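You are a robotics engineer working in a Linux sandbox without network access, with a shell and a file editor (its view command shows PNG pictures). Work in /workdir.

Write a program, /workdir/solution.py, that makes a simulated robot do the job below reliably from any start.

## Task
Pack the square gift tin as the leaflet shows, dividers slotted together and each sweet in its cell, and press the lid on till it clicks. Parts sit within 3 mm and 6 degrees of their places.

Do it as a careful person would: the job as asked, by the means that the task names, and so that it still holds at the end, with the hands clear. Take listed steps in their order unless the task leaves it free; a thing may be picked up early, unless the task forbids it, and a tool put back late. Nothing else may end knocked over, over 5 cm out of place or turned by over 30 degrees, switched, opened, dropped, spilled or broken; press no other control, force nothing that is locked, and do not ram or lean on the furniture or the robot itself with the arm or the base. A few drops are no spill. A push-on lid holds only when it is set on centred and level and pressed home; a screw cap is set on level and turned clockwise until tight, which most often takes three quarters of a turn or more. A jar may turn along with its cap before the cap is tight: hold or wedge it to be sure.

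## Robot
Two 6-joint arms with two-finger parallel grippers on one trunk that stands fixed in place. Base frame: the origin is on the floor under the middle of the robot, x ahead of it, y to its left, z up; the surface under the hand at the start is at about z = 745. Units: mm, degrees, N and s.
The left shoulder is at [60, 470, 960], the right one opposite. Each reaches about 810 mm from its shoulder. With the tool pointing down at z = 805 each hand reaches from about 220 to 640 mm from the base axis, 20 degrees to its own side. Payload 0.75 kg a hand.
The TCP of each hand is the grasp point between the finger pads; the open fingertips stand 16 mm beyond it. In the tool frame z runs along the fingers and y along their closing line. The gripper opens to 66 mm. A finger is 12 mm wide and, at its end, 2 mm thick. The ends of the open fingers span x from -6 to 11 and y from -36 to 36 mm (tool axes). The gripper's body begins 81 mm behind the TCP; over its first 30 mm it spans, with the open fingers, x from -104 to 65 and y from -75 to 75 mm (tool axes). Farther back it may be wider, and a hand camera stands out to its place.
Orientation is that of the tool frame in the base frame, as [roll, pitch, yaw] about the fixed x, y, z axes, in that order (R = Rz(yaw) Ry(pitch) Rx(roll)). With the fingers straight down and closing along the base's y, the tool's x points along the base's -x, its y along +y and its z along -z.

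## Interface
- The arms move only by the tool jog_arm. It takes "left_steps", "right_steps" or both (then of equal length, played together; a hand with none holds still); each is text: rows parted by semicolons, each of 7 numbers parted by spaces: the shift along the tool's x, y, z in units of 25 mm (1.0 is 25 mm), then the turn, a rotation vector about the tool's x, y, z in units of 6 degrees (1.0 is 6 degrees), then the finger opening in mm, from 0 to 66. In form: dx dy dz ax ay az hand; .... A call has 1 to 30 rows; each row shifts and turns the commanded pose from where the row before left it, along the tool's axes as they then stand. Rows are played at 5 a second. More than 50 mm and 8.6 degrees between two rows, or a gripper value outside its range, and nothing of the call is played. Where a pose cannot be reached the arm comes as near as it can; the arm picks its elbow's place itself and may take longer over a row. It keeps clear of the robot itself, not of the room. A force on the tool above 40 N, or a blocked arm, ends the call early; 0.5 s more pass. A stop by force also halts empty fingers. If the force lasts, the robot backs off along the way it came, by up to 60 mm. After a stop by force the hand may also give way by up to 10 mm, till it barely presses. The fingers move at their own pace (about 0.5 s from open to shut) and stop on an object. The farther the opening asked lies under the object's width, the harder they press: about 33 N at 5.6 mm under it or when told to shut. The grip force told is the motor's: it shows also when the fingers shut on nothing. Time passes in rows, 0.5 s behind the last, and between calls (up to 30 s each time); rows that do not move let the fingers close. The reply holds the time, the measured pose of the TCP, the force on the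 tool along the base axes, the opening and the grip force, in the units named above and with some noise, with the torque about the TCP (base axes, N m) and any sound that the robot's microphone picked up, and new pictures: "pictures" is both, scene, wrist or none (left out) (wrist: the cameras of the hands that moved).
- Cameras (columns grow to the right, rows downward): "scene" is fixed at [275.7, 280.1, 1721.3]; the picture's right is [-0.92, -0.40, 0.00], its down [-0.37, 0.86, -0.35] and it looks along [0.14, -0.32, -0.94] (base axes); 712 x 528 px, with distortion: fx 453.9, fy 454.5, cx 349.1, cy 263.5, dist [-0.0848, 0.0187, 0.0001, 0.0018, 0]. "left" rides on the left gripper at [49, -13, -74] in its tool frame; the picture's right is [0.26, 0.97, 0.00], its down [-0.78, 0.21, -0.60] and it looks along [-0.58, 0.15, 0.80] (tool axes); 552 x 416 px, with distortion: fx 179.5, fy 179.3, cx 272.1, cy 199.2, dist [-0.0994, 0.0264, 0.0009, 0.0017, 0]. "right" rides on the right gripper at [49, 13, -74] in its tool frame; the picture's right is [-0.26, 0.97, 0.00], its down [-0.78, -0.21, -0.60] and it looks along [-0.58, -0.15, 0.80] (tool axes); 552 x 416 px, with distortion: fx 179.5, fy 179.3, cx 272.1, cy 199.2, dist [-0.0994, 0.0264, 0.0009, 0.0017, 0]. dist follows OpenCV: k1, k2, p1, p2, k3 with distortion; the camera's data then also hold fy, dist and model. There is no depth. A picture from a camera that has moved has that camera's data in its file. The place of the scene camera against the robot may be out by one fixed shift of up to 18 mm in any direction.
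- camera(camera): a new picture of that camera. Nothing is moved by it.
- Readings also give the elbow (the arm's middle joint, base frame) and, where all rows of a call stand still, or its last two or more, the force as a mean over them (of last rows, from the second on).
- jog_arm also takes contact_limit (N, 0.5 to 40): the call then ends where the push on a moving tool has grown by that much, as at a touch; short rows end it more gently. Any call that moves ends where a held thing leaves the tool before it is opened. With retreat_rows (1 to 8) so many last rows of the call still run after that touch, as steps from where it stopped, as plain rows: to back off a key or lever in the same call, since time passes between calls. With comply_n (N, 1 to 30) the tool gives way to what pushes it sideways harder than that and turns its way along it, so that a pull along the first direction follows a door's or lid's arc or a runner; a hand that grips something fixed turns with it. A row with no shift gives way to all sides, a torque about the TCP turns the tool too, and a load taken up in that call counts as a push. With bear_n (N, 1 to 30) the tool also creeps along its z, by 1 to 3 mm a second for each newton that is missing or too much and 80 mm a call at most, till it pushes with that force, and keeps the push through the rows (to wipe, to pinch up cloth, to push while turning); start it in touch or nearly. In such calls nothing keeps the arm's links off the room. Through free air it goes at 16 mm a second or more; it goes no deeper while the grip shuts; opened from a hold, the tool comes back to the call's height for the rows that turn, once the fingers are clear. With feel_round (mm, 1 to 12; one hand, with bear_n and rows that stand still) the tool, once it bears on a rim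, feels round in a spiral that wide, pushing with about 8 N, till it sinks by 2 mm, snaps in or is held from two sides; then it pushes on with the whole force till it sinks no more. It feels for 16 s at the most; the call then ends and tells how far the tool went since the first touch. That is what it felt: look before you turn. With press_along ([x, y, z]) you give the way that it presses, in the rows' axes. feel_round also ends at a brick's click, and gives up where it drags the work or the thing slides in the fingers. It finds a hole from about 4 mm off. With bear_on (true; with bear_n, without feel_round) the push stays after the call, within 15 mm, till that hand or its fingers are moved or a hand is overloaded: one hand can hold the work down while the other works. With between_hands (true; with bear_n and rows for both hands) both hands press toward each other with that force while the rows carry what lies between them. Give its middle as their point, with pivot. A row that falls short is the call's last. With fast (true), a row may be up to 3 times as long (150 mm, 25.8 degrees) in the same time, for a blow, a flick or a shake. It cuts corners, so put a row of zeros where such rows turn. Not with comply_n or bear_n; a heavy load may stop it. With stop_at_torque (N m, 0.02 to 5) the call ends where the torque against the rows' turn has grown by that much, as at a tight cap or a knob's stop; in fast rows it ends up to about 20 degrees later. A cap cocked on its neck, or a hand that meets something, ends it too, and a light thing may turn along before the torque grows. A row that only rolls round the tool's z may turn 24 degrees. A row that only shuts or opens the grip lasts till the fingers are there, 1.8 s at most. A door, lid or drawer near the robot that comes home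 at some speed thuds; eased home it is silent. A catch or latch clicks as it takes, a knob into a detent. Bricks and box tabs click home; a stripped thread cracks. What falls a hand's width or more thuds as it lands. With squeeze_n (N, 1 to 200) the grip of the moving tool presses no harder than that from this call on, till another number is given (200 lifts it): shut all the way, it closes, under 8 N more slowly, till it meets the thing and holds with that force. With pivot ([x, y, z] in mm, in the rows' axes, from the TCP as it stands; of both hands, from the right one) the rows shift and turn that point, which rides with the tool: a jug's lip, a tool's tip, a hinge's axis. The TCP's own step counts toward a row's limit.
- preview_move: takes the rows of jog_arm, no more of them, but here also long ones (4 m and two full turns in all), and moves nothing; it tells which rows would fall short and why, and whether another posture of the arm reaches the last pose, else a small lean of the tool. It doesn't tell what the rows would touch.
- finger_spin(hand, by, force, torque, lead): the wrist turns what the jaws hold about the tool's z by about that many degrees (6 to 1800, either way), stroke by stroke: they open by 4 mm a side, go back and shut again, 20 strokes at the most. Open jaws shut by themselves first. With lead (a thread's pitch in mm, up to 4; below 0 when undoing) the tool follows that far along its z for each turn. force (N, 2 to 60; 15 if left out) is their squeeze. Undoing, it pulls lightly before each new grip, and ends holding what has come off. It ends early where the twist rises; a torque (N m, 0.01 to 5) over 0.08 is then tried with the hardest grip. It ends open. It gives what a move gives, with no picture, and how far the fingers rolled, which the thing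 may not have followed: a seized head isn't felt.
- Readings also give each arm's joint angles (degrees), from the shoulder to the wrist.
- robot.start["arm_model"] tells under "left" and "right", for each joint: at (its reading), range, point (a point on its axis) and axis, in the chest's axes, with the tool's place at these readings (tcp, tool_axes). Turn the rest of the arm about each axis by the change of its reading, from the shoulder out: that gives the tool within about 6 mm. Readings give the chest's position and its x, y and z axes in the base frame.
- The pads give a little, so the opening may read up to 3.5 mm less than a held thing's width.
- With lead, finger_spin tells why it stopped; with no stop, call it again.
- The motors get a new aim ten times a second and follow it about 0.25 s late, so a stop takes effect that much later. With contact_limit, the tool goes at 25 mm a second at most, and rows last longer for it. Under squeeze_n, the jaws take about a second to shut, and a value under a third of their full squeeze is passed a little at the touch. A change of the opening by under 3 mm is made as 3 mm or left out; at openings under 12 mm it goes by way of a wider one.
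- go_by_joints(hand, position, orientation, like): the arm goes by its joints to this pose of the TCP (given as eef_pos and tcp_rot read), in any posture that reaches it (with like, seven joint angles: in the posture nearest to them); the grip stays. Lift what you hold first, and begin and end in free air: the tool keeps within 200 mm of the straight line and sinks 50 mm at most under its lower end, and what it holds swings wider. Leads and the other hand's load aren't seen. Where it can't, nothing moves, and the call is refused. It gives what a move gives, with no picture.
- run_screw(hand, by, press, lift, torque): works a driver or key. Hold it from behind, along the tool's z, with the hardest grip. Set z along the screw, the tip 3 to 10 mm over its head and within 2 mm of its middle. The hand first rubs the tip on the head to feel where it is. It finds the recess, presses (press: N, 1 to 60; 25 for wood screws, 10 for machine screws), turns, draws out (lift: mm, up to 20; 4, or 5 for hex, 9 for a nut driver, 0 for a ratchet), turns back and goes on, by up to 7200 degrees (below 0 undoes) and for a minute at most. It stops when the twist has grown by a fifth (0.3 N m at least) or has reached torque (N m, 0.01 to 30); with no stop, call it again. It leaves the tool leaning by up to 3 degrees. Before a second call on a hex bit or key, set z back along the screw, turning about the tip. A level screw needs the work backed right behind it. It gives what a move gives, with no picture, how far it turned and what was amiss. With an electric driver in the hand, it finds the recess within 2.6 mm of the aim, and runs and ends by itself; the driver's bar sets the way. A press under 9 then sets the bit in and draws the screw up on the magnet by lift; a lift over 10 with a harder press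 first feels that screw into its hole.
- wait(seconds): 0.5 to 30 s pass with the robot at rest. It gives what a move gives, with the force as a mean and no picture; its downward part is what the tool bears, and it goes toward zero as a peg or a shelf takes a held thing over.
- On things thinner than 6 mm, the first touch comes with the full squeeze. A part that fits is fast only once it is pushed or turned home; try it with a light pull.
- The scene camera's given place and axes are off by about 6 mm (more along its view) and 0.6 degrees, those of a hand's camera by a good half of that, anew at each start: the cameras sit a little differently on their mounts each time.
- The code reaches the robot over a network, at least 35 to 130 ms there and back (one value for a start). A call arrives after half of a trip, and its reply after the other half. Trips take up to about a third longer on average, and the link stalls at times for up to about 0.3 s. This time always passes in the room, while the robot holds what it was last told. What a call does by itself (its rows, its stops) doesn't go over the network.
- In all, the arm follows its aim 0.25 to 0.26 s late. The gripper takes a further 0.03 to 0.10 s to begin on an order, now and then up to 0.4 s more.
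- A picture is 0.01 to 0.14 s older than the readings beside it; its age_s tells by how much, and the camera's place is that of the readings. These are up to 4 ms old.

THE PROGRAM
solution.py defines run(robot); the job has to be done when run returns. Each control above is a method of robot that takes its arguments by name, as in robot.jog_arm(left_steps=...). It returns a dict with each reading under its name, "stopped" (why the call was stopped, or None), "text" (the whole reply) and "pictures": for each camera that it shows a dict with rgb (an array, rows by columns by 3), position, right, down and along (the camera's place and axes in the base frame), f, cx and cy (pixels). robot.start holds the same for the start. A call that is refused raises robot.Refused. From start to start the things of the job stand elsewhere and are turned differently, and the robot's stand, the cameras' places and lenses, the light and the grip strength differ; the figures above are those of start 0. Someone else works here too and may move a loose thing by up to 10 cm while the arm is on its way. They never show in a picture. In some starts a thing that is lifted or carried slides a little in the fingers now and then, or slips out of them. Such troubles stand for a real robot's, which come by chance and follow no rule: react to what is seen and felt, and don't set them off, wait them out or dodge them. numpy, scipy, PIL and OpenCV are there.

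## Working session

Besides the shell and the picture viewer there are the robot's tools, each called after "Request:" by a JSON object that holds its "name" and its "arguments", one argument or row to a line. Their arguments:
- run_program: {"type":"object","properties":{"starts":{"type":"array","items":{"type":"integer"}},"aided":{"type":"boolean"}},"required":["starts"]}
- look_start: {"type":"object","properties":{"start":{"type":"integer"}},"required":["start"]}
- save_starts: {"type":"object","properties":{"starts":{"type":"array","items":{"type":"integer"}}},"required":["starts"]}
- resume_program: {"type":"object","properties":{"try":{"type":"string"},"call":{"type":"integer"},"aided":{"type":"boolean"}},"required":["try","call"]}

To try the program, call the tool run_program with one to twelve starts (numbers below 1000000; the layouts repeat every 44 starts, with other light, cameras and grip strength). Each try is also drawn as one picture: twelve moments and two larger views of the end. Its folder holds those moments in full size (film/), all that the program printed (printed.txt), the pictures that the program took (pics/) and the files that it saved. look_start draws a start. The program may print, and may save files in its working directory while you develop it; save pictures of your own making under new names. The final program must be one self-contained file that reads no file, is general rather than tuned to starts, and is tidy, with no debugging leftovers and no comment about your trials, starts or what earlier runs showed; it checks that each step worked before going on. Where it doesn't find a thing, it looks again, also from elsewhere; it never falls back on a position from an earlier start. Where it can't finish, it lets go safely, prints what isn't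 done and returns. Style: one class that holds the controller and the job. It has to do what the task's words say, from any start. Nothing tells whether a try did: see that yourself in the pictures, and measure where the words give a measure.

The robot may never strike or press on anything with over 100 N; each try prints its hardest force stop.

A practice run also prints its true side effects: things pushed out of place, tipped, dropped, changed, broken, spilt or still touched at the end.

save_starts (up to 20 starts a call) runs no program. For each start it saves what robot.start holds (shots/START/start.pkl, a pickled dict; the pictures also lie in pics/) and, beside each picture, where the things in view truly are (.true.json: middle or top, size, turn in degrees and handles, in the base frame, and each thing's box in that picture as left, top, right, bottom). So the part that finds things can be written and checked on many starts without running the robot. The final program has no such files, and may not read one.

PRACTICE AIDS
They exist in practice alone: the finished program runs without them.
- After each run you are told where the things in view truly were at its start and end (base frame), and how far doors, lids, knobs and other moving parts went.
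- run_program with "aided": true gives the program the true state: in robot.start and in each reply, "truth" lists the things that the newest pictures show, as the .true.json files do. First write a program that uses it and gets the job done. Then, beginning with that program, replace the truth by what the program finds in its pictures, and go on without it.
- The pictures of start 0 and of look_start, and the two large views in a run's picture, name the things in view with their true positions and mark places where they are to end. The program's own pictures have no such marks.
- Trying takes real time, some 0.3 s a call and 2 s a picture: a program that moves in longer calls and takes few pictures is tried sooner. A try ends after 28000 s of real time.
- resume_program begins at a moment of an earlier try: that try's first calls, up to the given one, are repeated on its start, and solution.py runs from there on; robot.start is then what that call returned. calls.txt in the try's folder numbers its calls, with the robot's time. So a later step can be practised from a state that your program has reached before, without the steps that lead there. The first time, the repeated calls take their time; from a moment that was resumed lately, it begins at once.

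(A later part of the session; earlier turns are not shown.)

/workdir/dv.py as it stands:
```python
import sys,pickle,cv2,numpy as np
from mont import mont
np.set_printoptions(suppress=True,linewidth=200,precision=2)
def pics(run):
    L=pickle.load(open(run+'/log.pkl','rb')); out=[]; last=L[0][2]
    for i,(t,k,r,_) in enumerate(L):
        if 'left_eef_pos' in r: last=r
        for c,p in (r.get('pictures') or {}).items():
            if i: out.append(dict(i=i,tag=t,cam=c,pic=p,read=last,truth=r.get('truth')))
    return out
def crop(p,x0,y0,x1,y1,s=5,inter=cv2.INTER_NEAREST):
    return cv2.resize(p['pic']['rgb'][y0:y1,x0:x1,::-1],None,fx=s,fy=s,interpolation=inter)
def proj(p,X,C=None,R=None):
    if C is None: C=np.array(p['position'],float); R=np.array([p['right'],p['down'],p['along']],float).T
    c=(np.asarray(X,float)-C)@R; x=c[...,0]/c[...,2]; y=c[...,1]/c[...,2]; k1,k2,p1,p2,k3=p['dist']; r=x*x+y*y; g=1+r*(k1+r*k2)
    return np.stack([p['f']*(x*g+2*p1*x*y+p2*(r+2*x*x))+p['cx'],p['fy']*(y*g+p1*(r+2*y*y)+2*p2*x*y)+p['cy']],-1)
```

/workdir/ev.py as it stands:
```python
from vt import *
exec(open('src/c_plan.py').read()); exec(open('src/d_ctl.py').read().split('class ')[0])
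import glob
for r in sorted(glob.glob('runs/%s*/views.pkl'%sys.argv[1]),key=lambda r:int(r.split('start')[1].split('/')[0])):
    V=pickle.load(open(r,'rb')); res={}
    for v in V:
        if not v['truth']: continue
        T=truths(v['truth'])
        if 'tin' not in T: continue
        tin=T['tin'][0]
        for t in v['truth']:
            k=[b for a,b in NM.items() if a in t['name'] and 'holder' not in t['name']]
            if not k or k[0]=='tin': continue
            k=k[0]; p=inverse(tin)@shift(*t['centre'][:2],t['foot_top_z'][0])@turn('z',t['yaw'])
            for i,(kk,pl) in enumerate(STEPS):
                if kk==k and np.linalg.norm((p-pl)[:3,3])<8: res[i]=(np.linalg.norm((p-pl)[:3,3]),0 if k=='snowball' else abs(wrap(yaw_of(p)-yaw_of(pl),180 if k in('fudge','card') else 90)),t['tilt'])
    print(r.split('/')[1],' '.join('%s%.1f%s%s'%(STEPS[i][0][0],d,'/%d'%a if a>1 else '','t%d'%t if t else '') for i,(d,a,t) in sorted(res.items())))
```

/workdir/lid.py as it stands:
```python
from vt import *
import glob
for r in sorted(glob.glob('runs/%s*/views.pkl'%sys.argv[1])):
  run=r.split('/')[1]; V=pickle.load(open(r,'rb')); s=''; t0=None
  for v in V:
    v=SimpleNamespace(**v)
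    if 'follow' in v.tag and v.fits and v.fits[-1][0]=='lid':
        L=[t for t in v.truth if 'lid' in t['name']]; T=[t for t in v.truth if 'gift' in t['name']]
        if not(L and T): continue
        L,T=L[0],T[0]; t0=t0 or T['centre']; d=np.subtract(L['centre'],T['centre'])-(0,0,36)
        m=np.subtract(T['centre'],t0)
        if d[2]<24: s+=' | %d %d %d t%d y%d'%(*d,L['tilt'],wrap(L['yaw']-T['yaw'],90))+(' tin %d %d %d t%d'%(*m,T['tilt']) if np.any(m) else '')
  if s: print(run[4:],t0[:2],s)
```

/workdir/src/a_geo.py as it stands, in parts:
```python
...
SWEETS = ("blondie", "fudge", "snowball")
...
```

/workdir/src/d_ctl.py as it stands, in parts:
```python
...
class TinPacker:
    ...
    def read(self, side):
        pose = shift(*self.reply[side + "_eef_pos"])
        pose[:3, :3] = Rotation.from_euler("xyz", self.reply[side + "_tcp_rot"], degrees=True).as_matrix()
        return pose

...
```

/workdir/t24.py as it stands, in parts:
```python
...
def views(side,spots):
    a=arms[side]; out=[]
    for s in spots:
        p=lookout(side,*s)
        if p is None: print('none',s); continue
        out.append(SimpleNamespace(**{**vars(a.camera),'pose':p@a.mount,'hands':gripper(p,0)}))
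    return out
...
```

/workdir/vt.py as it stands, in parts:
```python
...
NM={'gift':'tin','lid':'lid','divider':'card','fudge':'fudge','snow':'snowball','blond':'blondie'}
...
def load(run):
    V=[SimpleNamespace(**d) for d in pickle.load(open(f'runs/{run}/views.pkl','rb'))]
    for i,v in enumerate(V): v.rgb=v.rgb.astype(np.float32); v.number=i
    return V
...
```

Request:
{"name": "run_program", "arguments": {
  "starts": [56,57,66,67,69,73,74,75,88,89,91,92],
  "aided": true
}}

```text
start 56: the program ran to its end; ended at 1486 s after 827 calls; force stops 0; side effects: none; picture: runs/026_start56/film.png
truly, at the start (base frame, mm): square gift tin middle [526.0, 68.0, 772.0], turned -143.0 degrees; card divider middle [403.0, 377.0, 767.0], turned -88.0 degrees; card divider middle [443.0, 379.0, 767.0], turned -88.0 degrees; card divider middle [483.0, 380.0, 767.0], turned -88.0 degrees; card divider middle [523.0, 382.0, 767.0], turned -88.0 degrees; pecan fudge square middle [430.0, -149.0, 762.0], turned -102.0 degrees; pecan fudge square middle [486.0, -246.0, 762.0], turned -95.0 degrees; pecan fudge square middle [558.0, -160.0, 762.0], turned -88.0 degrees; pecan fudge square middle [548.0, -280.0, 762.0], turned -102.0 degrees; snowball cookie middle [425.0, -209.0, 765.0], turned -95.0 degrees; snowball cookie middle [492.0, -182.0, 765.0], turned -88.0 degrees; snowball cookie middle [553.0, -220.0, 765.0], turned -102.0 degrees; snowball cookie middle [614.0, -257.0, 765.0], turned -95.0 degrees; blondie square middle [420.0, -269.0, 758.0], turned -88.0 degrees; blondie square middle [619.0, -193.0, 758.0], turned -102.0 degrees; square tin lid middle [707.0, 372.0, 767.0], turned 78.0 degrees
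truly, at the end (base frame, mm): square gift tin middle [414.0, 22.0, 772.0], turned -179.0 degrees; square tin lid middle [414.0, 22.0, 808.0], turned 1.0 degrees; divider holder middle [460.0, 380.0, 753.0], turned -88.0 degrees; green gumdrop middle [462.0, 606.0, 770.0], turned -90.0 degrees; red gumdrop middle [522.0, 606.0, 770.0], turned -90.0 degrees; lollipop middle [582.0, 612.0, 781.0], turned -90.0 degrees; yellow gumdrop middle [492.0, 654.0, 770.0], turned -90.0 degrees; oblong serving dish middle [521.0, -217.0, 750.0], turned -95.0 degrees; candy board middle [562.0, 630.0, 754.0], turned -90.0 degrees; lollipop middle [647.0, 612.0, 781.0], turned -90.0 degrees; peppermint stick middle [614.0, 655.0, 768.0], turned -90.0 degrees; green tree cookie middle [502.0, 750.0, 788.0], turned -90.0 degrees; green tree cookie middle [552.0, 750.0, 788.0], turned -90.0 degrees
#390 the fudge is not where it was
The tin is packed and its lid has clicked.
calls 827 sim 1486 real 1181

start 57: the program ran to its end; ended at 1653 s after 924 calls; force stops 0; side effects: none; picture: runs/026_start57/film.png
truly, at the start (base frame, mm): square gift tin middle [405.0, 129.0, 772.0], turned -32.0 degrees; card divider middle [287.0, 413.0, 767.0], turned -96.0 degrees; card divider middle [327.0, 409.0, 767.0], turned -96.0 degrees; card divider middle [366.0, 405.0, 767.0], turned -96.0 degrees; card divider middle [406.0, 400.0, 767.0], turned -96.0 degrees; pecan fudge square middle [380.0, -76.0, 762.0], turned -120.0 degrees; pecan fudge square middle [404.0, -185.0, 762.0], turned -113.0 degrees; pecan fudge square middle [498.0, -125.0, 762.0], turned -106.0 degrees; pecan fudge square middle [452.0, -236.0, 762.0], turned -120.0 degrees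; snowball cookie middle [357.0, -131.0, 765.0], turned -113.0 degrees; snowball cookie middle [428.0, -126.0, 765.0], turned -106.0 degrees; snowball cookie middle [475.0, -180.0, 765.0], turned -120.0 degrees; snowball cookie middle [522.0, -234.0, 765.0], turned -113.0 degrees; blondie square middle [334.0, -186.0, 758.0], turned -106.0 degrees; blondie square middle [546.0, -175.0, 758.0], turned -120.0 degrees; square tin lid middle [564.0, 390.0, 767.0], turned -83.0 degrees
truly, at the end (base frame, mm): square gift tin middle [323.0, 102.0, 772.0], turned 1.0 degrees; square tin lid middle [323.0, 102.0, 808.0], turned -89.0 degrees; divider holder middle [347.0, 407.0, 753.0], turned -96.0 degrees; green gumdrop middle [362.0, 656.0, 770.0], turned -90.0 degrees; lollipop middle [482.0, 662.0, 781.0], turned -90.0 degrees; red gumdrop middle [422.0, 656.0, 770.0], turned -90.0 degrees; lollipop middle [547.0, 662.0, 781.0], turned -90.0 degrees; yellow gumdrop middle [392.0, 704.0, 770.0], turned -90.0 degrees; candy board middle [462.0, 680.0, 754.0], turned -90.0 degrees; oblong serving dish middle [445.0, -168.0, 750.0], turned -113.0 degrees; peppermint stick middle [514.0, 705.0, 768.0], turned -90.0 degrees; green tree cookie middle [402.0, 800.0, 788.0], turned -90.0 degrees
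The tin is packed and its lid has clicked.
calls 924 sim 1653 real 1328

start 66: the program ran to its end; ended at 1195 s after 670 calls; force stops 0; side effects: none; picture: runs/026_start66/film.png
truly, at the start (base frame, mm): square gift tin middle [518.0, -16.0, 772.0], turned -5.0 degrees; card divider middle [284.0, 259.0, 767.0], turned -96.0 degrees; card divider middle [324.0, 255.0, 767.0], turned -96.0 degrees; card divider middle [364.0, 251.0, 767.0], turned -96.0 degrees; card divider middle [404.0, 247.0, 767.0], turned -96.0 degrees; pecan fudge square middle [421.0, -192.0, 762.0], turned -105.0 degrees; pecan fudge square middle [471.0, -292.0, 762.0], turned -98.0 degrees; pecan fudge square middle [548.0, -211.0, 762.0], turned -91.0 degrees; pecan fudge square middle [531.0, -329.0, 762.0], turned -105.0 degrees; snowball cookie middle [413.0, -252.0, 765.0], turned -98.0 degrees; snowball cookie middle [481.0, -229.0, 765.0], turned -91.0 degrees; snowball cookie middle [539.0, -270.0, 765.0], turned -105.0 degrees; snowball cookie middle [598.0, -311.0, 765.0], turned -98.0 degrees; blondie square middle [404.0, -311.0, 758.0], turned -91.0 degrees; blondie square middle [607.0, -247.0, 758.0], turned -105.0 degrees; square tin lid middle [558.0, 235.0, 767.0], turned -87.0 degrees
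truly, at the end (base frame, mm): square gift tin middle [331.0, -1.0, 772.0], turned 0.0 degrees; square tin lid middle [331.0, -1.0, 808.0], turned -90.0 degrees; green gumdrop middle [362.0, 506.0, 770.0], turned -90.0 degrees; lollipop middle [482.0, 512.0, 781.0], turned -90.0 degrees; red gumdrop middle [422.0, 506.0, 770.0], turned -90.0 degrees; yellow gumdrop middle [392.0, 554.0, 770.0], turned -90.0 degrees; candy board middle [462.0, 530.0, 754.0], turned -90.0 degrees; lollipop middle [547.0, 512.0, 781.0], turned -90.0 degrees; divider holder middle [344.0, 253.0, 753.0], turned -96.0 degrees; peppermint stick middle [514.0, 555.0, 768.0], turned -90.0 degrees; green tree cookie middle [402.0, 650.0, 788.0], turned -90.0 degrees; green tree cookie middle [452.0, 650.0, 788.0], turned -90.0 degrees; oblong serving dish middle [508.0, -265.0, 750.0], turned -98.0 degrees; white tree cookie middle [502.0, 650.0, 796.0], turned -90.0 degrees; short slotted holder middle [477.0, 650.0, 753.0], turned -90.0 degrees; white tree cookie middle [552.0, 650.0, 796.0], turned -90.0 degrees
#409 the right arm stopped: stopped in row 7 (right hand): the held thing left the tool
The tin is packed and its lid has clicked.
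calls 670 sim 1195 real 981

start 67: the program ran to its end; ended at 1133 s after 620 calls; force stops 0; side effects: none; picture: runs/026_start67/film.png
truly, at the start (base frame, mm): square gift tin middle [472.0, -8.0, 772.0], turned -101.0 degrees; card divider middle [312.0, 241.0, 767.0], turned -98.0 degrees; card divider middle [351.0, 235.0, 767.0], turned -98.0 degrees; card divider middle [391.0, 230.0, 767.0], turned -98.0 degrees; card divider middle [431.0, 225.0, 767.0], turned -98.0 degrees; pecan fudge square middle [411.0, -180.0, 762.0], turned -107.0 degrees; pecan fudge square middle [457.0, -282.0, 762.0], turned -100.0 degrees; pecan fudge square middle [537.0, -203.0, 762.0], turned -93.0 degrees; pecan fudge square middle [515.0, -321.0, 762.0], turned -107.0 degrees; snowball cookie middle [400.0, -239.0, 765.0], turned -100.0 degrees; snowball cookie middle [469.0, -219.0, 765.0], turned -93.0 degrees; snowball cookie middle [526.0, -262.0, 765.0], turned -107.0 degrees; snowball cookie middle [583.0, -305.0, 765.0], turned -100.0 degrees; blondie square middle [389.0, -298.0, 758.0], turned -93.0 degrees; blondie square middle [595.0, -242.0, 758.0], turned -107.0 degrees; square tin lid middle [570.0, 216.0, 767.0], turned -88.0 degrees
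truly, at the end (base frame, mm): square gift tin middle [331.0, -7.0, 772.0], turned -90.0 degrees; square tin lid middle [331.0, -7.0, 808.0], turned -90.0 degrees; green gumdrop middle [362.0, 506.0, 770.0], turned -90.0 degrees; lollipop middle [482.0, 512.0, 781.0], turned -90.0 degrees; red gumdrop middle [422.0, 506.0, 770.0], turned -90.0 degrees; yellow gumdrop middle [392.0, 554.0, 770.0], turned -90.0 degrees; lollipop middle [547.0, 512.0, 781.0], turned -90.0 degrees; candy board middle [462.0, 530.0, 754.0], turned -90.0 degrees; peppermint stick middle [514.0, 555.0, 768.0], turned -90.0 degrees; divider holder middle [370.0, 233.0, 753.0], turned -97.0 degrees; green tree cookie middle [402.0, 650.0, 788.0], turned -90.0 degrees; green tree cookie middle [452.0, 650.0, 788.0], turned -90.0 degrees; oblong serving dish middle [495.0, -256.0, 750.0], turned -100.0 degrees; white tree cookie middle [502.0, 650.0, 796.0], turned -90.0 degrees; short slotted holder middle [477.0, 650.0, 753.0], turned -90.0 degrees; white tree cookie middle [552.0, 650.0, 796.0], turned -90.0 degrees
The tin is packed and its lid has clicked.
calls 620 sim 1133 real 958

start 69: the program ran to its end; ended at 1235 s after 705 calls; force stops 0; side effects: none; picture: runs/026_start69/film.png
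truly, at the start (base frame, mm): square gift tin middle [431.0, -28.0, 772.0], turned -72.0 degrees; card divider middle [302.0, 208.0, 767.0], turned -85.0 degrees; card divider middle [342.0, 212.0, 767.0], turned -85.0 degrees; card divider middle [382.0, 215.0, 767.0], turned -85.0 degrees; card divider middle [422.0, 218.0, 767.0], turned -85.0 degrees; pecan fudge square middle [363.0, -287.0, 762.0], turned -75.0 degrees; pecan fudge square middle [457.0, -349.0, 762.0], turned -68.0 degrees; pecan fudge square middle [482.0, -240.0, 762.0], turned -61.0 degrees; pecan fudge square middle [527.0, -352.0, 762.0], turned -75.0 degrees; snowball cookie middle [386.0, -343.0, 765.0], turned -68.0 degrees; snowball cookie middle [433.0, -290.0, 765.0], turned -61.0 degrees; snowball cookie middle [504.0, -296.0, 765.0], turned -75.0 degrees; snowball cookie middle [576.0, -302.0, 765.0], turned -68.0 degrees; blondie square middle [408.0, -399.0, 758.0], turned -61.0 degrees; blondie square middle [552.0, -242.0, 758.0], turned -75.0 degrees; square tin lid middle [565.0, 249.0, 767.0], turned -95.0 degrees
truly, at the end (base frame, mm): square gift tin middle [329.0, -6.0, 772.0], turned -90.0 degrees; square tin lid middle [329.0, -6.0, 808.0], turned -90.0 degrees; green gumdrop middle [362.0, 506.0, 770.0], turned -90.0 degrees; lollipop middle [482.0, 512.0, 781.0], turned -90.0 degrees; red gumdrop middle [422.0, 506.0, 770.0], turned -90.0 degrees; yellow gumdrop middle [392.0, 554.0, 770.0], turned -90.0 degrees; lollipop middle [547.0, 512.0, 781.0], turned -90.0 degrees; candy board middle [462.0, 530.0, 754.0], turned -90.0 degrees; oblong serving dish middle [475.0, -308.0, 750.0], turned -68.0 degrees; peppermint stick middle [514.0, 555.0, 768.0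], turned -90.0 degrees; green tree cookie middle [402.0, 650.0, 788.0], turned -90.0 degrees; green tree cookie middle [452.0, 650.0, 788.0], turned -90.0 degrees; divider holder middle [361.0, 214.0, 753.0], turned -85.0 degrees; white tree cookie middle [502.0, 650.0, 796.0], turned -90.0 degrees; short slotted holder middle [477.0, 650.0, 753.0], turned -90.0 degrees; white tree cookie middle [552.0, 650.0, 796.0], turned -90.0 degrees
#661 the lid is not where it was
The tin is packed and its lid has clicked.
calls 705 sim 1235 real 1010

start 73: the program ran to its end; ended at 1153 s after 649 calls; force stops 0; side effects: none; picture: runs/026_start73/film.png
truly, at the start (base frame, mm): square gift tin middle [416.0, 98.0, 772.0], turned -106.0 degrees; card divider middle [321.0, 365.0, 767.0], turned -80.0 degrees; card divider middle [360.0, 373.0, 767.0], turned -80.0 degrees; card divider middle [400.0, 380.0, 767.0], turned -80.0 degrees; card divider middle [439.0, 387.0, 767.0], turned -80.0 degrees; pecan fudge square middle [327.0, -207.0, 762.0], turned -73.0 degrees; pecan fudge square middle [423.0, -265.0, 762.0], turned -66.0 degrees; pecan fudge square middle [444.0, -155.0, 762.0], turned -59.0 degrees; pecan fudge square middle [493.0, -265.0, 762.0], turned -73.0 degrees; snowball cookie middle [351.0, -262.0, 765.0], turned -66.0 degrees; snowball cookie middle [397.0, -207.0, 765.0], turned -59.0 degrees; snowball cookie middle [468.0, -210.0, 765.0], turned -73.0 degrees; snowball cookie middle [540.0, -213.0, 765.0], turned -66.0 degrees; blondie square middle [376.0, -317.0, 758.0], turned -59.0 degrees; blondie square middle [514.0, -155.0, 758.0], turned -73.0 degrees; square tin lid middle [713.0, 378.0, 767.0],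 turned 62.0 degrees
truly, at the end (base frame, mm): square gift tin middle [339.0, 9.0, 772.0], turned -90.0 degrees; square tin lid middle [339.0, 9.0, 808.0], turned 0.0 degrees; divider holder middle [379.0, 376.0, 753.0], turned -80.0 degrees; green gumdrop middle [362.0, 606.0, 770.0], turned -90.0 degrees; lollipop middle [482.0, 612.0, 781.0], turned -90.0 degrees; red gumdrop middle [422.0, 606.0, 770.0], turned -90.0 degrees; yellow gumdrop middle [392.0, 654.0, 770.0], turned -90.0 degrees; lollipop middle [547.0, 612.0, 781.0], turned -90.0 degrees; oblong serving dish middle [439.0, -223.0, 750.0], turned -66.0 degrees; candy board middle [462.0, 630.0, 754.0], turned -90.0 degrees; peppermint stick middle [514.0, 655.0, 768.0], turned -90.0 degrees; green tree cookie middle [402.0, 750.0, 788.0], turned -90.0 degrees; green tree cookie middle [452.0, 750.0, 788.0], turned -90.0 degrees; white tree cookie middle [502.0, 750.0, 796.0], turned -90.0 degrees; short slotted holder middle [477.0, 750.0, 753.0], turned -90.0 degrees; white tree cookie middle [552.0, 750.0, 796.0], turned -90.0 degrees
The tin is packed and its lid has clicked.
calls 649 sim 1153 real 965

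start 74: the program ran to its end; ended at 1301 s after 715 calls; force stops 0; side effects: none; picture: runs/026_start74/film.png
truly, at the start (base frame, mm): square gift tin middle [540.0, -2.0, 772.0], turned 168.0 degrees; card divider middle [344.0, 253.0, 767.0], turned -82.0 degrees; card divider middle [383.0, 258.0, 767.0], turned -82.0 degrees; card divider middle [423.0, 264.0, 767.0], turned -82.0 degrees; card divider middle [463.0, 270.0, 767.0], turned -82.0 degrees; pecan fudge square middle [391.0, -256.0, 762.0], turned -82.0 degrees; pecan fudge square middle [476.0, -328.0, 762.0], turned -75.0 degrees; pecan fudge square middle [514.0, -223.0, 762.0], turned -68.0 degrees; pecan fudge square middle [546.0, -339.0, 762.0], turned -82.0 degrees; snowball cookie middle [406.0, -314.0, 765.0], turned -75.0 degrees; snowball cookie middle [460.0, -266.0, 765.0], turned -68.0 degrees; snowball cookie middle [530.0, -281.0, 765.0], turned -82.0 degrees; snowball cookie middle [600.0, -295.0, 765.0], turned -75.0 degrees; blondie square middle [422.0, -372.0, 758.0], turned -68.0 degrees; blondie square middle [583.0, -233.0, 758.0], turned -82.0 degrees; square tin lid middle [596.0, 265.0, 767.0], turned -90.0 degrees
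truly, at the end (base frame, mm): square gift tin middle [385.0, 25.0, 772.0], turned -180.0 degrees; square tin lid middle [385.0, 25.0, 808.0], turned -90.0 degrees; green gumdrop middle [412.0, 556.0, 770.0], turned -90.0 degrees; red gumdrop middle [472.0, 556.0, 770.0], turned -90.0 degrees; lollipop middle [532.0, 562.0, 781.0], turned -90.0 degrees; yellow gumdrop middle [442.0, 604.0, 770.0], turned -90.0 degrees; divider holder middle [402.0, 261.0, 753.0], turned -82.0 degrees; oblong serving dish middle [499.0, -289.0, 750.0], turned -75.0 degrees; candy board middle [512.0, 580.0, 754.0], turned -90.0 degrees; lollipop middle [597.0, 562.0, 781.0], turned -90.0 degrees; peppermint stick middle [564.0, 605.0, 768.0], turned -90.0 degrees; green tree cookie middle [452.0, 700.0, 788.0], turned -90.0 degrees; green tree cookie middle [502.0, 700.0, 788.0], turned -90.0 degrees; white tree cookie middle [552.0, 700.0, 796.0], turned -90.0 degrees; short slotted holder middle [527.0, 700.0, 753.0], turned -90.0 degrees; white tree cookie middle [602.0, 700.0, 796.0], turned -90.0 degrees
The tin is packed and its lid has clicked.
calls 715 sim 1301 real 1045

start 75: the program ran to its end; ended at 1546 s after 852 calls; force stops 0; side effects: none; picture: runs/026_start75/film.png
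truly, at the start (base frame, mm): square gift tin middle [435.0, 15.0, 772.0], turned 100.0 degrees; card divider middle [304.0, 270.0, 767.0], turned -108.0 degrees; card divider middle [342.0, 258.0, 767.0], turned -108.0 degrees; card divider middle [380.0, 246.0, 767.0], turned -108.0 degrees; card divider middle [418.0, 234.0, 767.0], turned -108.0 degrees; pecan fudge square middle [366.0, -200.0, 762.0], turned -92.0 degrees; pecan fudge square middle [438.0, -286.0, 762.0], turned -85.0 degrees; pecan fudge square middle [493.0, -189.0, 762.0], turned -78.0 degrees; pecan fudge square middle [504.0, -308.0, 762.0], turned -92.0 degrees; snowball cookie middle [371.0, -260.0, 765.0], turned -85.0 degrees; snowball cookie middle [432.0, -222.0, 765.0], turned -78.0 degrees; snowball cookie middle [499.0, -248.0, 765.0], turned -92.0 degrees; snowball cookie middle [565.0, -274.0, 765.0], turned -85.0 degrees; blondie square middle [377.0, -320.0, 758.0], turned -78.0 degrees; blondie square middle [560.0, -211.0, 758.0], turned -92.0 degrees; square tin lid middle [571.0, 259.0, 767.0], turned -91.0 degrees
truly, at the end (base frame, mm): square gift tin middle [335.0, 2.0, 772.0], turned 90.0 degrees; square tin lid middle [335.0, 2.0, 808.0], turned -90.0 degrees; green gumdrop middle [362.0, 556.0, 770.0], turned -90.0 degrees; lollipop middle [482.0, 562.0, 781.0], turned -90.0 degrees; red gumdrop middle [422.0, 556.0, 770.0], turned -90.0 degrees; yellow gumdrop middle [392.0, 604.0, 770.0], turned -90.0 degrees; lollipop middle [547.0, 562.0, 781.0], turned -90.0 degrees; divider holder middle [359.0, 253.0, 753.0], turned -108.0 degrees; candy board middle [462.0, 580.0, 754.0], turned -90.0 degrees; peppermint stick middle [514.0, 605.0, 768.0], turned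 -90.0 degrees; oblong serving dish middle [467.0, -251.0, 750.0], turned -85.0 degrees; green tree cookie middle [402.0, 700.0, 788.0], turned -90.0 degrees; green tree cookie middle [452.0, 700.0, 788.0], turned -90.0 degrees; white tree cookie middle [502.0, 700.0, 796.0], turned -90.0 degrees; short slotted holder middle [477.0, 700.0, 753.0], turned -90.0 degrees; white tree cookie middle [552.0, 700.0, 796.0], turned -90.0 degrees
#554 the snowball is not where it was
The tin is packed and its lid has clicked.
calls 852 sim 1546 real 1211

start 88: the program ran to its end; ended at 1444 s after 819 calls; force stops 0; side effects: none; picture: runs/026_start88/film.png
truly, at the start (base frame, mm): square gift tin middle [523.0, 1.0, 772.0], turned -34.0 degrees; card divider middle [297.0, 256.0, 767.0], turned -70.0 degrees; card divider middle [334.0, 270.0, 767.0], turned -70.0 degrees; card divider middle [372.0, 284.0, 767.0], turned -70.0 degrees; card divider middle [410.0, 297.0, 767.0], turned -70.0 degrees; pecan fudge square middle [360.0, -211.0, 762.0], turned -101.0 degrees; pecan fudge square middle [417.0, -307.0, 762.0], turned -94.0 degrees; pecan fudge square middle [488.0, -220.0, 762.0], turned -87.0 degrees; pecan fudge square middle [478.0, -340.0, 762.0], turned -101.0 degrees; snowball cookie middle [355.0, -271.0, 765.0], turned -94.0 degrees; snowball cookie middle [422.0, -244.0, 765.0], turned -87.0 degrees; snowball cookie middle [483.0, -280.0, 765.0], turned -101.0 degrees; snowball cookie middle [544.0, -317.0, 765.0], turned -94.0 degrees; blondie square middle [351.0, -330.0, 758.0], turned -87.0 degrees; blondie square middle [549.0, -253.0, 758.0], turned -101.0 degrees; square tin lid middle [565.0, 267.0, 767.0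], turned -93.0 degrees
truly, at the end (base frame, mm): square gift tin middle [345.0, 4.0, 772.0], turned -1.0 degrees; square tin lid middle [345.0, 4.0, 808.0], turned 179.0 degrees; green gumdrop middle [362.0, 556.0, 770.0], turned -90.0 degrees; lollipop middle [482.0, 562.0, 781.0], turned -90.0 degrees; red gumdrop middle [422.0, 556.0, 770.0], turned -90.0 degrees; yellow gumdrop middle [392.0, 604.0, 770.0], turned -90.0 degrees; divider holder middle [353.0, 277.0, 753.0], turned -70.0 degrees; lollipop middle [547.0, 562.0, 781.0], turned -90.0 degrees; oblong serving dish middle [451.0, -278.0, 750.0], turned -94.0 degrees; candy board middle [462.0, 580.0, 754.0], turned -90.0 degrees; peppermint stick middle [514.0, 605.0, 768.0], turned -90.0 degrees; green tree cookie middle [402.0, 700.0, 788.0], turned -90.0 degrees; green tree cookie middle [452.0, 700.0, 788.0], turned -90.0 degrees; white tree cookie middle [502.0, 700.0, 796.0], turned -90.0 degrees; short slotted holder middle [477.0, 700.0, 753.0], turned -90.0 degrees; white tree cookie middle [552.0, 700.0, 796.0], turned -90.0 degrees
#769 the lid is not where it was
The tin is packed and its lid has clicked.
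calls 819 sim 1444 real 1159

start 89: the program ran to its end; ended at 1206 s after 640 calls; force stops 0; side effects: none; picture: runs/026_start89/film.png
truly, at the start (base frame, mm): 
truly, at the end (base frame, mm): square gift tin middle [327.0, 0.0, 772.0], turned -91.0 degrees; square tin lid middle [327.0, 0.0, 808.0], turned -91.0 degrees; green gumdrop middle [362.0, 506.0, 770.0], turned -90.0 degrees; lollipop middle [482.0, 512.0, 781.0], turned -90.0 degrees; red gumdrop middle [422.0, 506.0, 770.0], turned -90.0 degrees; yellow gumdrop middle [392.0, 554.0, 770.0], turned -90.0 degrees; lollipop middle [547.0, 512.0, 781.0], turned -90.0 degrees; candy board middle [462.0, 530.0, 754.0], turned -90.0 degrees; oblong serving dish middle [451.0, -314.0, 750.0], turned -68.0 degrees; peppermint stick middle [514.0, 555.0, 768.0], turned -90.0 degrees; green tree cookie middle [402.0, 650.0, 788.0], turned -90.0 degrees; divider holder middle [348.0, 214.0, 753.0], turned -95.0 degrees; green tree cookie middle [452.0, 650.0, 788.0], turned -90.0 degrees; white tree cookie middle [502.0, 650.0, 796.0], turned -90.0 degrees; short slotted holder middle [477.0, 650.0, 753.0], turned -90.0 degrees; white tree cookie middle [552.0, 650.0, 796.0], turned -90.0 degrees
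#593 the lid is not where it was
The tin is packed and its lid has clicked.
calls 640 sim 1206 real 1024

start 91: the program ran to its end; ended at 1180 s after 667 calls; force stops 0; side effects: none; picture: runs/026_start91/film.png
truly, at the start (base frame, mm): square gift tin middle [491.0, 98.0, 772.0], turned 36.0 degrees; card divider middle [335.0, 415.0, 767.0], turned -119.0 degrees; card divider middle [370.0, 396.0, 767.0], turned -119.0 degrees; card divider middle [405.0, 376.0, 767.0], turned -119.0 degrees; card divider middle [440.0, 357.0, 767.0], turned -119.0 degrees; pecan fudge square middle [373.0, -200.0, 762.0], turned -79.0 degrees; pecan fudge square middle [463.0, -267.0, 762.0], turned -72.0 degrees; pecan fudge square middle [495.0, -160.0, 762.0], turned -65.0 degrees; pecan fudge square middle [532.0, -274.0, 762.0], turned -79.0 degrees; snowball cookie middle [392.0, -257.0, 765.0], turned -72.0 degrees; snowball cookie middle [443.0, -206.0, 765.0], turned -65.0 degrees; snowball cookie middle [514.0, -217.0, 765.0], turned -79.0 degrees; snowball cookie middle [584.0, -228.0, 765.0], turned -72.0 degrees; blondie square middle [410.0, -314.0, 758.0], turned -65.0 degrees; blondie square middle [565.0, -167.0, 758.0], turned -79.0 degrees; square tin lid middle [656.0, 379.0, 767.0], turned 165.0 degrees
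truly, at the end (base frame, mm): square gift tin middle [331.0, -4.0, 772.0], turned 0.0 degrees; square tin lid middle [331.0, -4.0, 808.0], turned 90.0 degrees; divider holder middle [385.0, 387.0, 753.0], turned -119.0 degrees; green gumdrop middle [362.0, 606.0, 770.0], turned -90.0 degrees; lollipop middle [482.0, 612.0, 781.0], turned -90.0 degrees; red gumdrop middle [422.0, 606.0, 770.0], turned -90.0 degrees; yellow gumdrop middle [392.0, 654.0, 770.0], turned -90.0 degrees; lollipop middle [547.0, 612.0, 781.0], turned -90.0 degrees; candy board middle [462.0, 630.0, 754.0], turned -90.0 degrees; oblong serving dish middle [483.0, -227.0, 750.0], turned -72.0 degrees; peppermint stick middle [514.0, 655.0, 768.0], turned -90.0 degrees; green tree cookie middle [402.0, 750.0, 788.0], turned -90.0 degrees; green tree cookie middle [452.0, 750.0, 788.0], turned -90.0 degrees; white tree cookie middle [502.0, 750.0, 796.0], turned -90.0 degrees; short slotted holder middle [477.0, 750.0, 753.0], turned -90.0 degrees; white tree cookie middle [552.0, 750.0, 796.0], turned -90.0 degrees
#386 the fudge is not where it was
The tin is packed and its lid has clicked.
calls 667 sim 1180 real 994

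start 92: the program ran to its end; ended at 1543 s after 879 calls; force stops 0; side effects: none; picture: runs/026_start92/film.png
truly, at the start (base frame, mm): square gift tin middle [474.0, 56.0, 772.0], turned 1.0 degrees; card divider middle [402.0, 268.0, 767.0], turned -80.0 degrees; card divider middle [442.0, 275.0, 767.0], turned -80.0 degrees; card divider middle [481.0, 282.0, 767.0], turned -80.0 degrees; card divider middle [520.0, 289.0, 767.0], turned -80.0 degrees; pecan fudge square middle [449.0, -123.0, 762.0], turned -112.0 degrees; pecan fudge square middle [487.0, -229.0, 762.0], turned -105.0 degrees; pecan fudge square middle [572.0, -156.0, 762.0], turned -98.0 degrees; pecan fudge square middle [541.0, -272.0, 762.0], turned -112.0 degrees; snowball cookie middle [433.0, -181.0, 765.0], turned -105.0 degrees; snowball cookie middle [503.0, -167.0, 765.0], turned -98.0 degrees; snowball cookie middle [557.0, -214.0, 765.0], turned -112.0 degrees; snowball cookie middle [610.0, -262.0, 765.0], turned -105.0 degrees; blondie square middle [418.0, -239.0, 758.0], turned -98.0 degrees; blondie square middle [627.0, -200.0, 758.0], turned -112.0 degrees; square tin lid middle [661.0, 310.0, 767.0], turned -93.0 degrees
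truly, at the end (base frame, mm): square gift tin middle [410.0, 46.0, 772.0], turned 3.0 degrees; square tin lid middle [410.0, 46.0, 808.0], turned -87.0 degrees; green gumdrop middle [462.0, 556.0, 770.0], turned -90.0 degrees; divider holder middle [461.0, 278.0, 753.0], turned -80.0 degrees; red gumdrop middle [522.0, 556.0, 770.0], turned -90.0 degrees; yellow gumdrop middle [492.0, 604.0, 770.0], turned -90.0 degrees; lollipop middle [582.0, 562.0, 781.0], turned -90.0 degrees; candy board middle [562.0, 580.0, 754.0], turned -90.0 degrees; lollipop middle [647.0, 562.0, 781.0], turned -90.0 degrees; oblong serving dish middle [526.0, -206.0, 750.0], turned -105.0 degrees; green tree cookie middle [502.0, 700.0, 788.0], turned -90.0 degrees; peppermint stick middle [614.0, 605.0, 768.0], turned -90.0 degrees; green tree cookie middle [552.0, 700.0, 788.0], turned -90.0 degrees; white tree cookie middle [602.0, 700.0, 796.0], turned -90.0 degrees; short slotted holder middle [577.0, 700.0, 753.0], turned -90.0 degrees
The tin is packed and its lid has clicked.
calls 879 sim 1543 real 1275
```

```bash
cd /workdir && python ev.py 026 && python rv.py 026 && python lid.py 026; for d in runs/026*; do echo -n "$d picks: "; grep -c PICK $d/log.txt; done
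```

```text
026_start56 c1.1 c1.1 c0.5t180 c0.5/1t178 b1.4 b0.0 f1.0 f1.0/1 f1.0 f2.2 s1.0 s1.0 s2.2 s0.0 l1.5
026_start57 c1.1 c1.1 c0.5t179 c0.5t180 b1.0 b2.0 f0.9 f1.5 f0.1 f0.1 s0.0 s0.0 s1.0 s0.0 l1.5
026_start66 c1.0 c1.4 c1.4t180 c1.4t180 b2.0 b1.0 f1.4 f1.4 f1.4 f2.2 s1.0 s0.0 s2.0 s1.4 l1.8
026_start67 c0.0 c1.0 c0.0t178 c1.0t180 b1.4 b1.4 f1.4 f0.0/2 f0.0 f1.0 s1.0 s1.0 s1.0 s1.0 l1.8
026_start69 c1.0 c0.0 c0.0t179 c0.0t178 b1.4 b1.4/3 f1.4 f1.4 f2.0 f2.2 s1.0 s0.0 s1.0 s0.0 l1.5t1
026_start73 c0.0 c1.0 c0.0t180 c1.0t180 b0.0 b1.4 f1.0 f1.4 f2.2 f2.0 s1.0 s1.0 s0.0 s1.0 l1.5
026_start74 c0.0 c0.0 c1.0t177 c0.0t180 b0.0 b0.0 f0.0 f1.4 f1.4 f2.0 s1.0 s1.4 s2.2 s1.0 l1.5
026_start75 c1.0 c1.0 c0.0/2t180 c0.0/2t178 b0.0 b0.0 f0.0/1 f1.0 f2.8 f1.0/1 s1.0 s1.0 s0.0 s0.0 l1.8
026_start88 c0.5 c1.8 c1.1t180 c0.5t180 b1.4 b1.0 f1.5 f2.8 f0.1 f0.9 s0.0 s1.0 s1.0 s2.2 l1.5
026_start89 c0.5 c1.5 c0.5t178 c0.5/2t180 b1.0 b0.0/2 f0.1 f2.2 f0.9 f1.0 s1.0 s1.0 s1.0 s1.4 l1.5
026_start91 c1.0 c1.4 c1.0t180 c0.0t178 b1.0 b0.0 f1.0 f1.0 f2.2 f2.0 s2.2 s1.0 s1.0 s1.4 l1.5
026_start92 c1.4 c1.1 c1.1/2t180 c0.6t180 b2.2/2 b1.4 f2.0 f2.1 f2.1 f1.2 s2.1 s0.2 s0.2 s1.9 l1.5
('review', 'blondie') 15 est-true (rad,tan), true, est: mean [ 0.07 -0.15 -0.2  -0.21 -0.14 -0.36] sd [0.42 0.47 0.91 1.04 0.85 0.96]
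('review', 'fudge') 71 est-true (rad,tan), true, est: mean [ 0.26  0.03 -0.11  0.38  0.15  0.41] sd [0.38 0.59 0.76 1.45 0.58 1.27]
('review', 'snowball') 48 est-true (rad,tan), true, est: mean [ 0.2  -0.03 -0.28  0.14 -0.08  0.11] sd [0.41 0.52 0.79 0.75 0.72 0.57]
('single', 'blondie') 50 est-true (rad,tan), true, est: mean [ 0.07  0.08 -0.3  -0.34 -0.23 -0.26] sd [0.56 0.53 0.96 1.48 0.8  1.44]
('single', 'fudge') 94 est-true (rad,tan), true, est: mean [-0.09  0.05 -0.24  0.15 -0.33  0.2 ] sd [0.67 0.75 0.98 1.42 0.91 1.12]
('single', 'snowball') 59 est-true (rad,tan), true, est: mean [-0.14 -0.   -0.36  0.04 -0.5   0.03] sd [0.5  0.59 0.92 0.79 0.89 0.69]
start56 [413.0, 24.0]  | -3 -1 22 t0 y0 | 0 0 1 t0 y0 tin 0 -1 0 t0
start57 [323.0, 102.0]  | -2 0 20 t0 y0 | 0 0 1 t0 y0
start66 [331.0, 0.0]  | 1 0 22 t0 y0 | 0 -1 1 t0 y0
start67 [331.0, -6.0]  | -1 0 19 t1 y0 | 0 -1 2 t0 y0
start69 [329.0, -5.0]  | 0 -1 20 t1 y-1 | 0 0 2 t1 y0 tin 0 -1 0 t0
start73 [339.0, 9.0]  | 0 1 21 t1 y0 | 0 0 1 t0 y0 tin 0 -1 0 t0
start74 [386.0, 24.0]  | -1 1 21 t0 y0 | 0 0 1 t0 y0
start75 [335.0, 2.0]  | -1 0 22 t0 y0 | 0 -1 1 t0 y0
start88 [345.0, 3.0]  | -1 2 20 t0 y-1 | 0 0 1 t0 y0
start89 [327.0, 0.0]  | -1 1 22 t0 y0 | 0 0 1 t0 y0
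start91 [331.0, -5.0]  | -1 1 20 t1 y0 | 0 0 1 t0 y0
start92 [411.0, 46.0]  | -2 -2 19 t1 y0 | 0 -4 6 t4 y0 | 2 1 20 t1 y0 tin -2 1 0 t0 | 0 0 1 t0 y0 tin -1 0 0 t0
runs/026_start56 picks: 22
runs/026_start57 picks: 29
runs/026_start66 picks: 18
runs/026_start67 picks: 17
runs/026_start69 picks: 20
runs/026_start73 picks: 17
runs/026_start74 picks: 19
runs/026_start75 picks: 23
runs/026_start88 picks: 24
runs/026_start89 picks: 17
runs/026_start91 picks: 18
runs/026_start92 picks: 27
```

```bash
cd /workdir && cat > /tmp/mv.py <<'E'
from vt import *
import glob,re
for r in sorted(glob.glob('runs/02[2-6]*/views.pkl')):
    run=r.split('/')[1]; L=open('runs/%s/printed.txt'%run).read()
    ev=re.findall(r'#(\d+) the (\w+) is not where',L)
    if not ev: continue
    V=pickle.load(open(r,'rb'))
    for n,k in ev[:2]:
        n=int(n); key=[a for a,b in NM.items() if b==k][0]
        def things(vs):
            out={}
            for v in vs:
                for t in v['truth'] or []:
                    if key in t['name'] and 'holder' not in t['name']: out[tuple(np.round(np.array(t['centre'])/4))]=t
            return list(out.values())
        i=max(j for j,v in enumerate(V) if v['call']<=n)
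        old=things(V[:i-3]); new=things(V[i:i+8])
        mv=[t for t in new if all(np.linalg.norm(np.subtract(t['centre'],o['centre']))>8 for o in old)]
        gone=[o for o in things(V[max(0,i-6):i-2]) if all(np.linalg.norm(np.subtract(t['centre'],o['centre']))>8 for t in new)]
        allnew=[t for v in V[i:i+8] for t in v['truth'] or [] if any(s in t['name'] for s in SWEETS)]
        near=[round(min([d for d in (np.linalg.norm(np.subtract(t['centre'],o['centre'])[:2]) for o in allnew) if d>8],default=0)) for t in mv]
        print(run,n,k,[(o['centre'],o['yaw']) for o in gone][:1],'->',[(t['centre'],t['yaw'],t['tilt']) for t in mv][:2],near[:2])
E
PYTHONPATH=.:$PYTHONPATH python /tmp/mv.py; for d in runs/02[56]*; do echo -n "$(basename $d):$(grep -c 'OFFSET blondie \[0. 0. 4.\]' $d/log.txt)-$(grep -c 'PICK.*blondie' $d/log.txt)/$(awk '/PICK.*snowball/{s=1} s&&/PICK.*(fudge|blondie)/{n++} END{print n+0}' $d/log.txt) "; done
```

```text
022_start12 146 tin [] -> [([441.0, -10.0, 772.0], 177.0, 0)] [139]
022_start12 169 tin [([418.0, 13.0, 772.0], 179.0)] -> [([441.0, -10.0, 772.0], 177.0, 0)] [139]
022_start14 535 blondie [] -> [] []
022_start14 609 fudge [] -> [] []
022_start17 306 blondie [] -> [] []
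022_start17 340 blondie [] -> [] []
022_start19 62 tin [] -> [] []
022_start21 417 blondie [] -> [] []
022_start21 506 fudge [] -> [] []
022_start22 324 fudge [([548.0, -211.0, 762.0], -91.0)] -> [([600.0, -246.0, 762.0], -88.0, 0)] [65]
022_start22 472 tin [] -> [] []
022_start23 415 blondie [] -> [] []
022_start3 356 fudge [([532.0, -274.0, 762.0], -79.0)] -> [([504.0, -263.0, 762.0], -79.0, 0)] [41]
022_start3 674 tin [] -> [] []
022_start8 285 blondie [] -> [] []
022_start8 400 fudge [] -> [] []
023_start22 68 tin [([518.0, -16.0, 772.0], -5.0)] -> [([441.0, 17.0, 772.0], -4.0, 0), ([345.0, -11.0, 772.0], 1.0, 0)] [210, 196]
023_start23 68 tin [([472.0, -8.0, 772.0], -101.0)] -> [([515.0, -37.0, 772.0], -101.0, 0), ([348.0, -17.0, 772.0], -91.0, 0)] [167, 175]
023_start44 214 card [([343.0, -44.0, 798.0], -1.0)] -> [([342.0, -41.0, 763.0], -2.0, 0)] [171]
023_start44 231 card [] -> [] []
024_start48 304 tin [] -> [] []
024_start49 339 blondie [([378.0, -249.0, 758.0], -97.0)] -> [([405.0, -236.0, 758.0], -97.0, 0)] [42]
024_start51 416 fudge [([530.0, -332.0, 762.0], -94.0)] -> [([509.0, -310.0, 762.0], -92.0, 0)] [42]
024_start52 288 blondie [([587.0, -221.0, 758.0], -106.0)] -> [([590.0, -191.0, 758.0], -112.0, 0)] [62]
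024_start55 313 tin [([371.0, 16.0, 772.0], -89.0)] -> [([401.0, -5.0, 772.0], -90.0, 0)] [18]
025_start61 719 lid [([610.0, 346.0, 767.0], -101.0)] -> [([700.0, 373.0, 767.0], -102.0, 0)] [406]
025_start68 599 snowball [([427.0, -263.0, 765.0], -88.0)] -> [([474.0, -320.0, 765.0], -108.0, 0), ([320.0, 10.0, 765.0], -93.0, 0)] [276, 58]
025_start70 294 blondie [([584.0, -318.0, 758.0], -107.0)] -> [([576.0, -289.0, 758.0], -102.0, 0)] [52]
026_start56 390 fudge [([486.0, -246.0, 762.0], -95.0)] -> [([505.0, -270.0, 762.0], -95.0, 0)] [44]
026_start69 661 lid [([565.0, 249.0, 767.0], -95.0)] -> [([557.0, 184.0, 767.0], -95.0, 0)] [213]
026_start75 554 snowball [([565.0, -274.0, 765.0], -85.0)] -> [([518.0, -306.0, 765.0], -76.0, 0)] [61]
026_start88 769 lid [([565.0, 267.0, 767.0], -93.0)] -> [([585.0, 325.0, 767.0], -94.0, 0)] [318]
026_start89 593 lid [] -> [] []
026_start91 386 fudge [([532.0, -274.0, 762.0], -79.0)] -> [([505.0, -261.0, 762.0], -81.0, 0)] [42]
025_start48:3-5/0 025_start60:3-3/0 025_start61:3-4/1 025_start62:3-7/0 025_start63:2-4/0 025_start64:2-2/0 025_start65:4-4/1 025_start68:3-3/0 025_start70:2-3/0 025_start71:3-5/0 025_start72:4-4/0 025_start90:2-3/0 026_start56:4-3/2 026_start57:5-10/2 026_start66:3-3/0 026_start67:2-2/0 026_start69:2-4/0 026_start73:2-2/0 026_start74:2-3/0 026_start75:3-4/1 026_start88:2-6/0 026_start89:2-2/0 026_start91:3-4/0 026_start92:8-7/1 
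```

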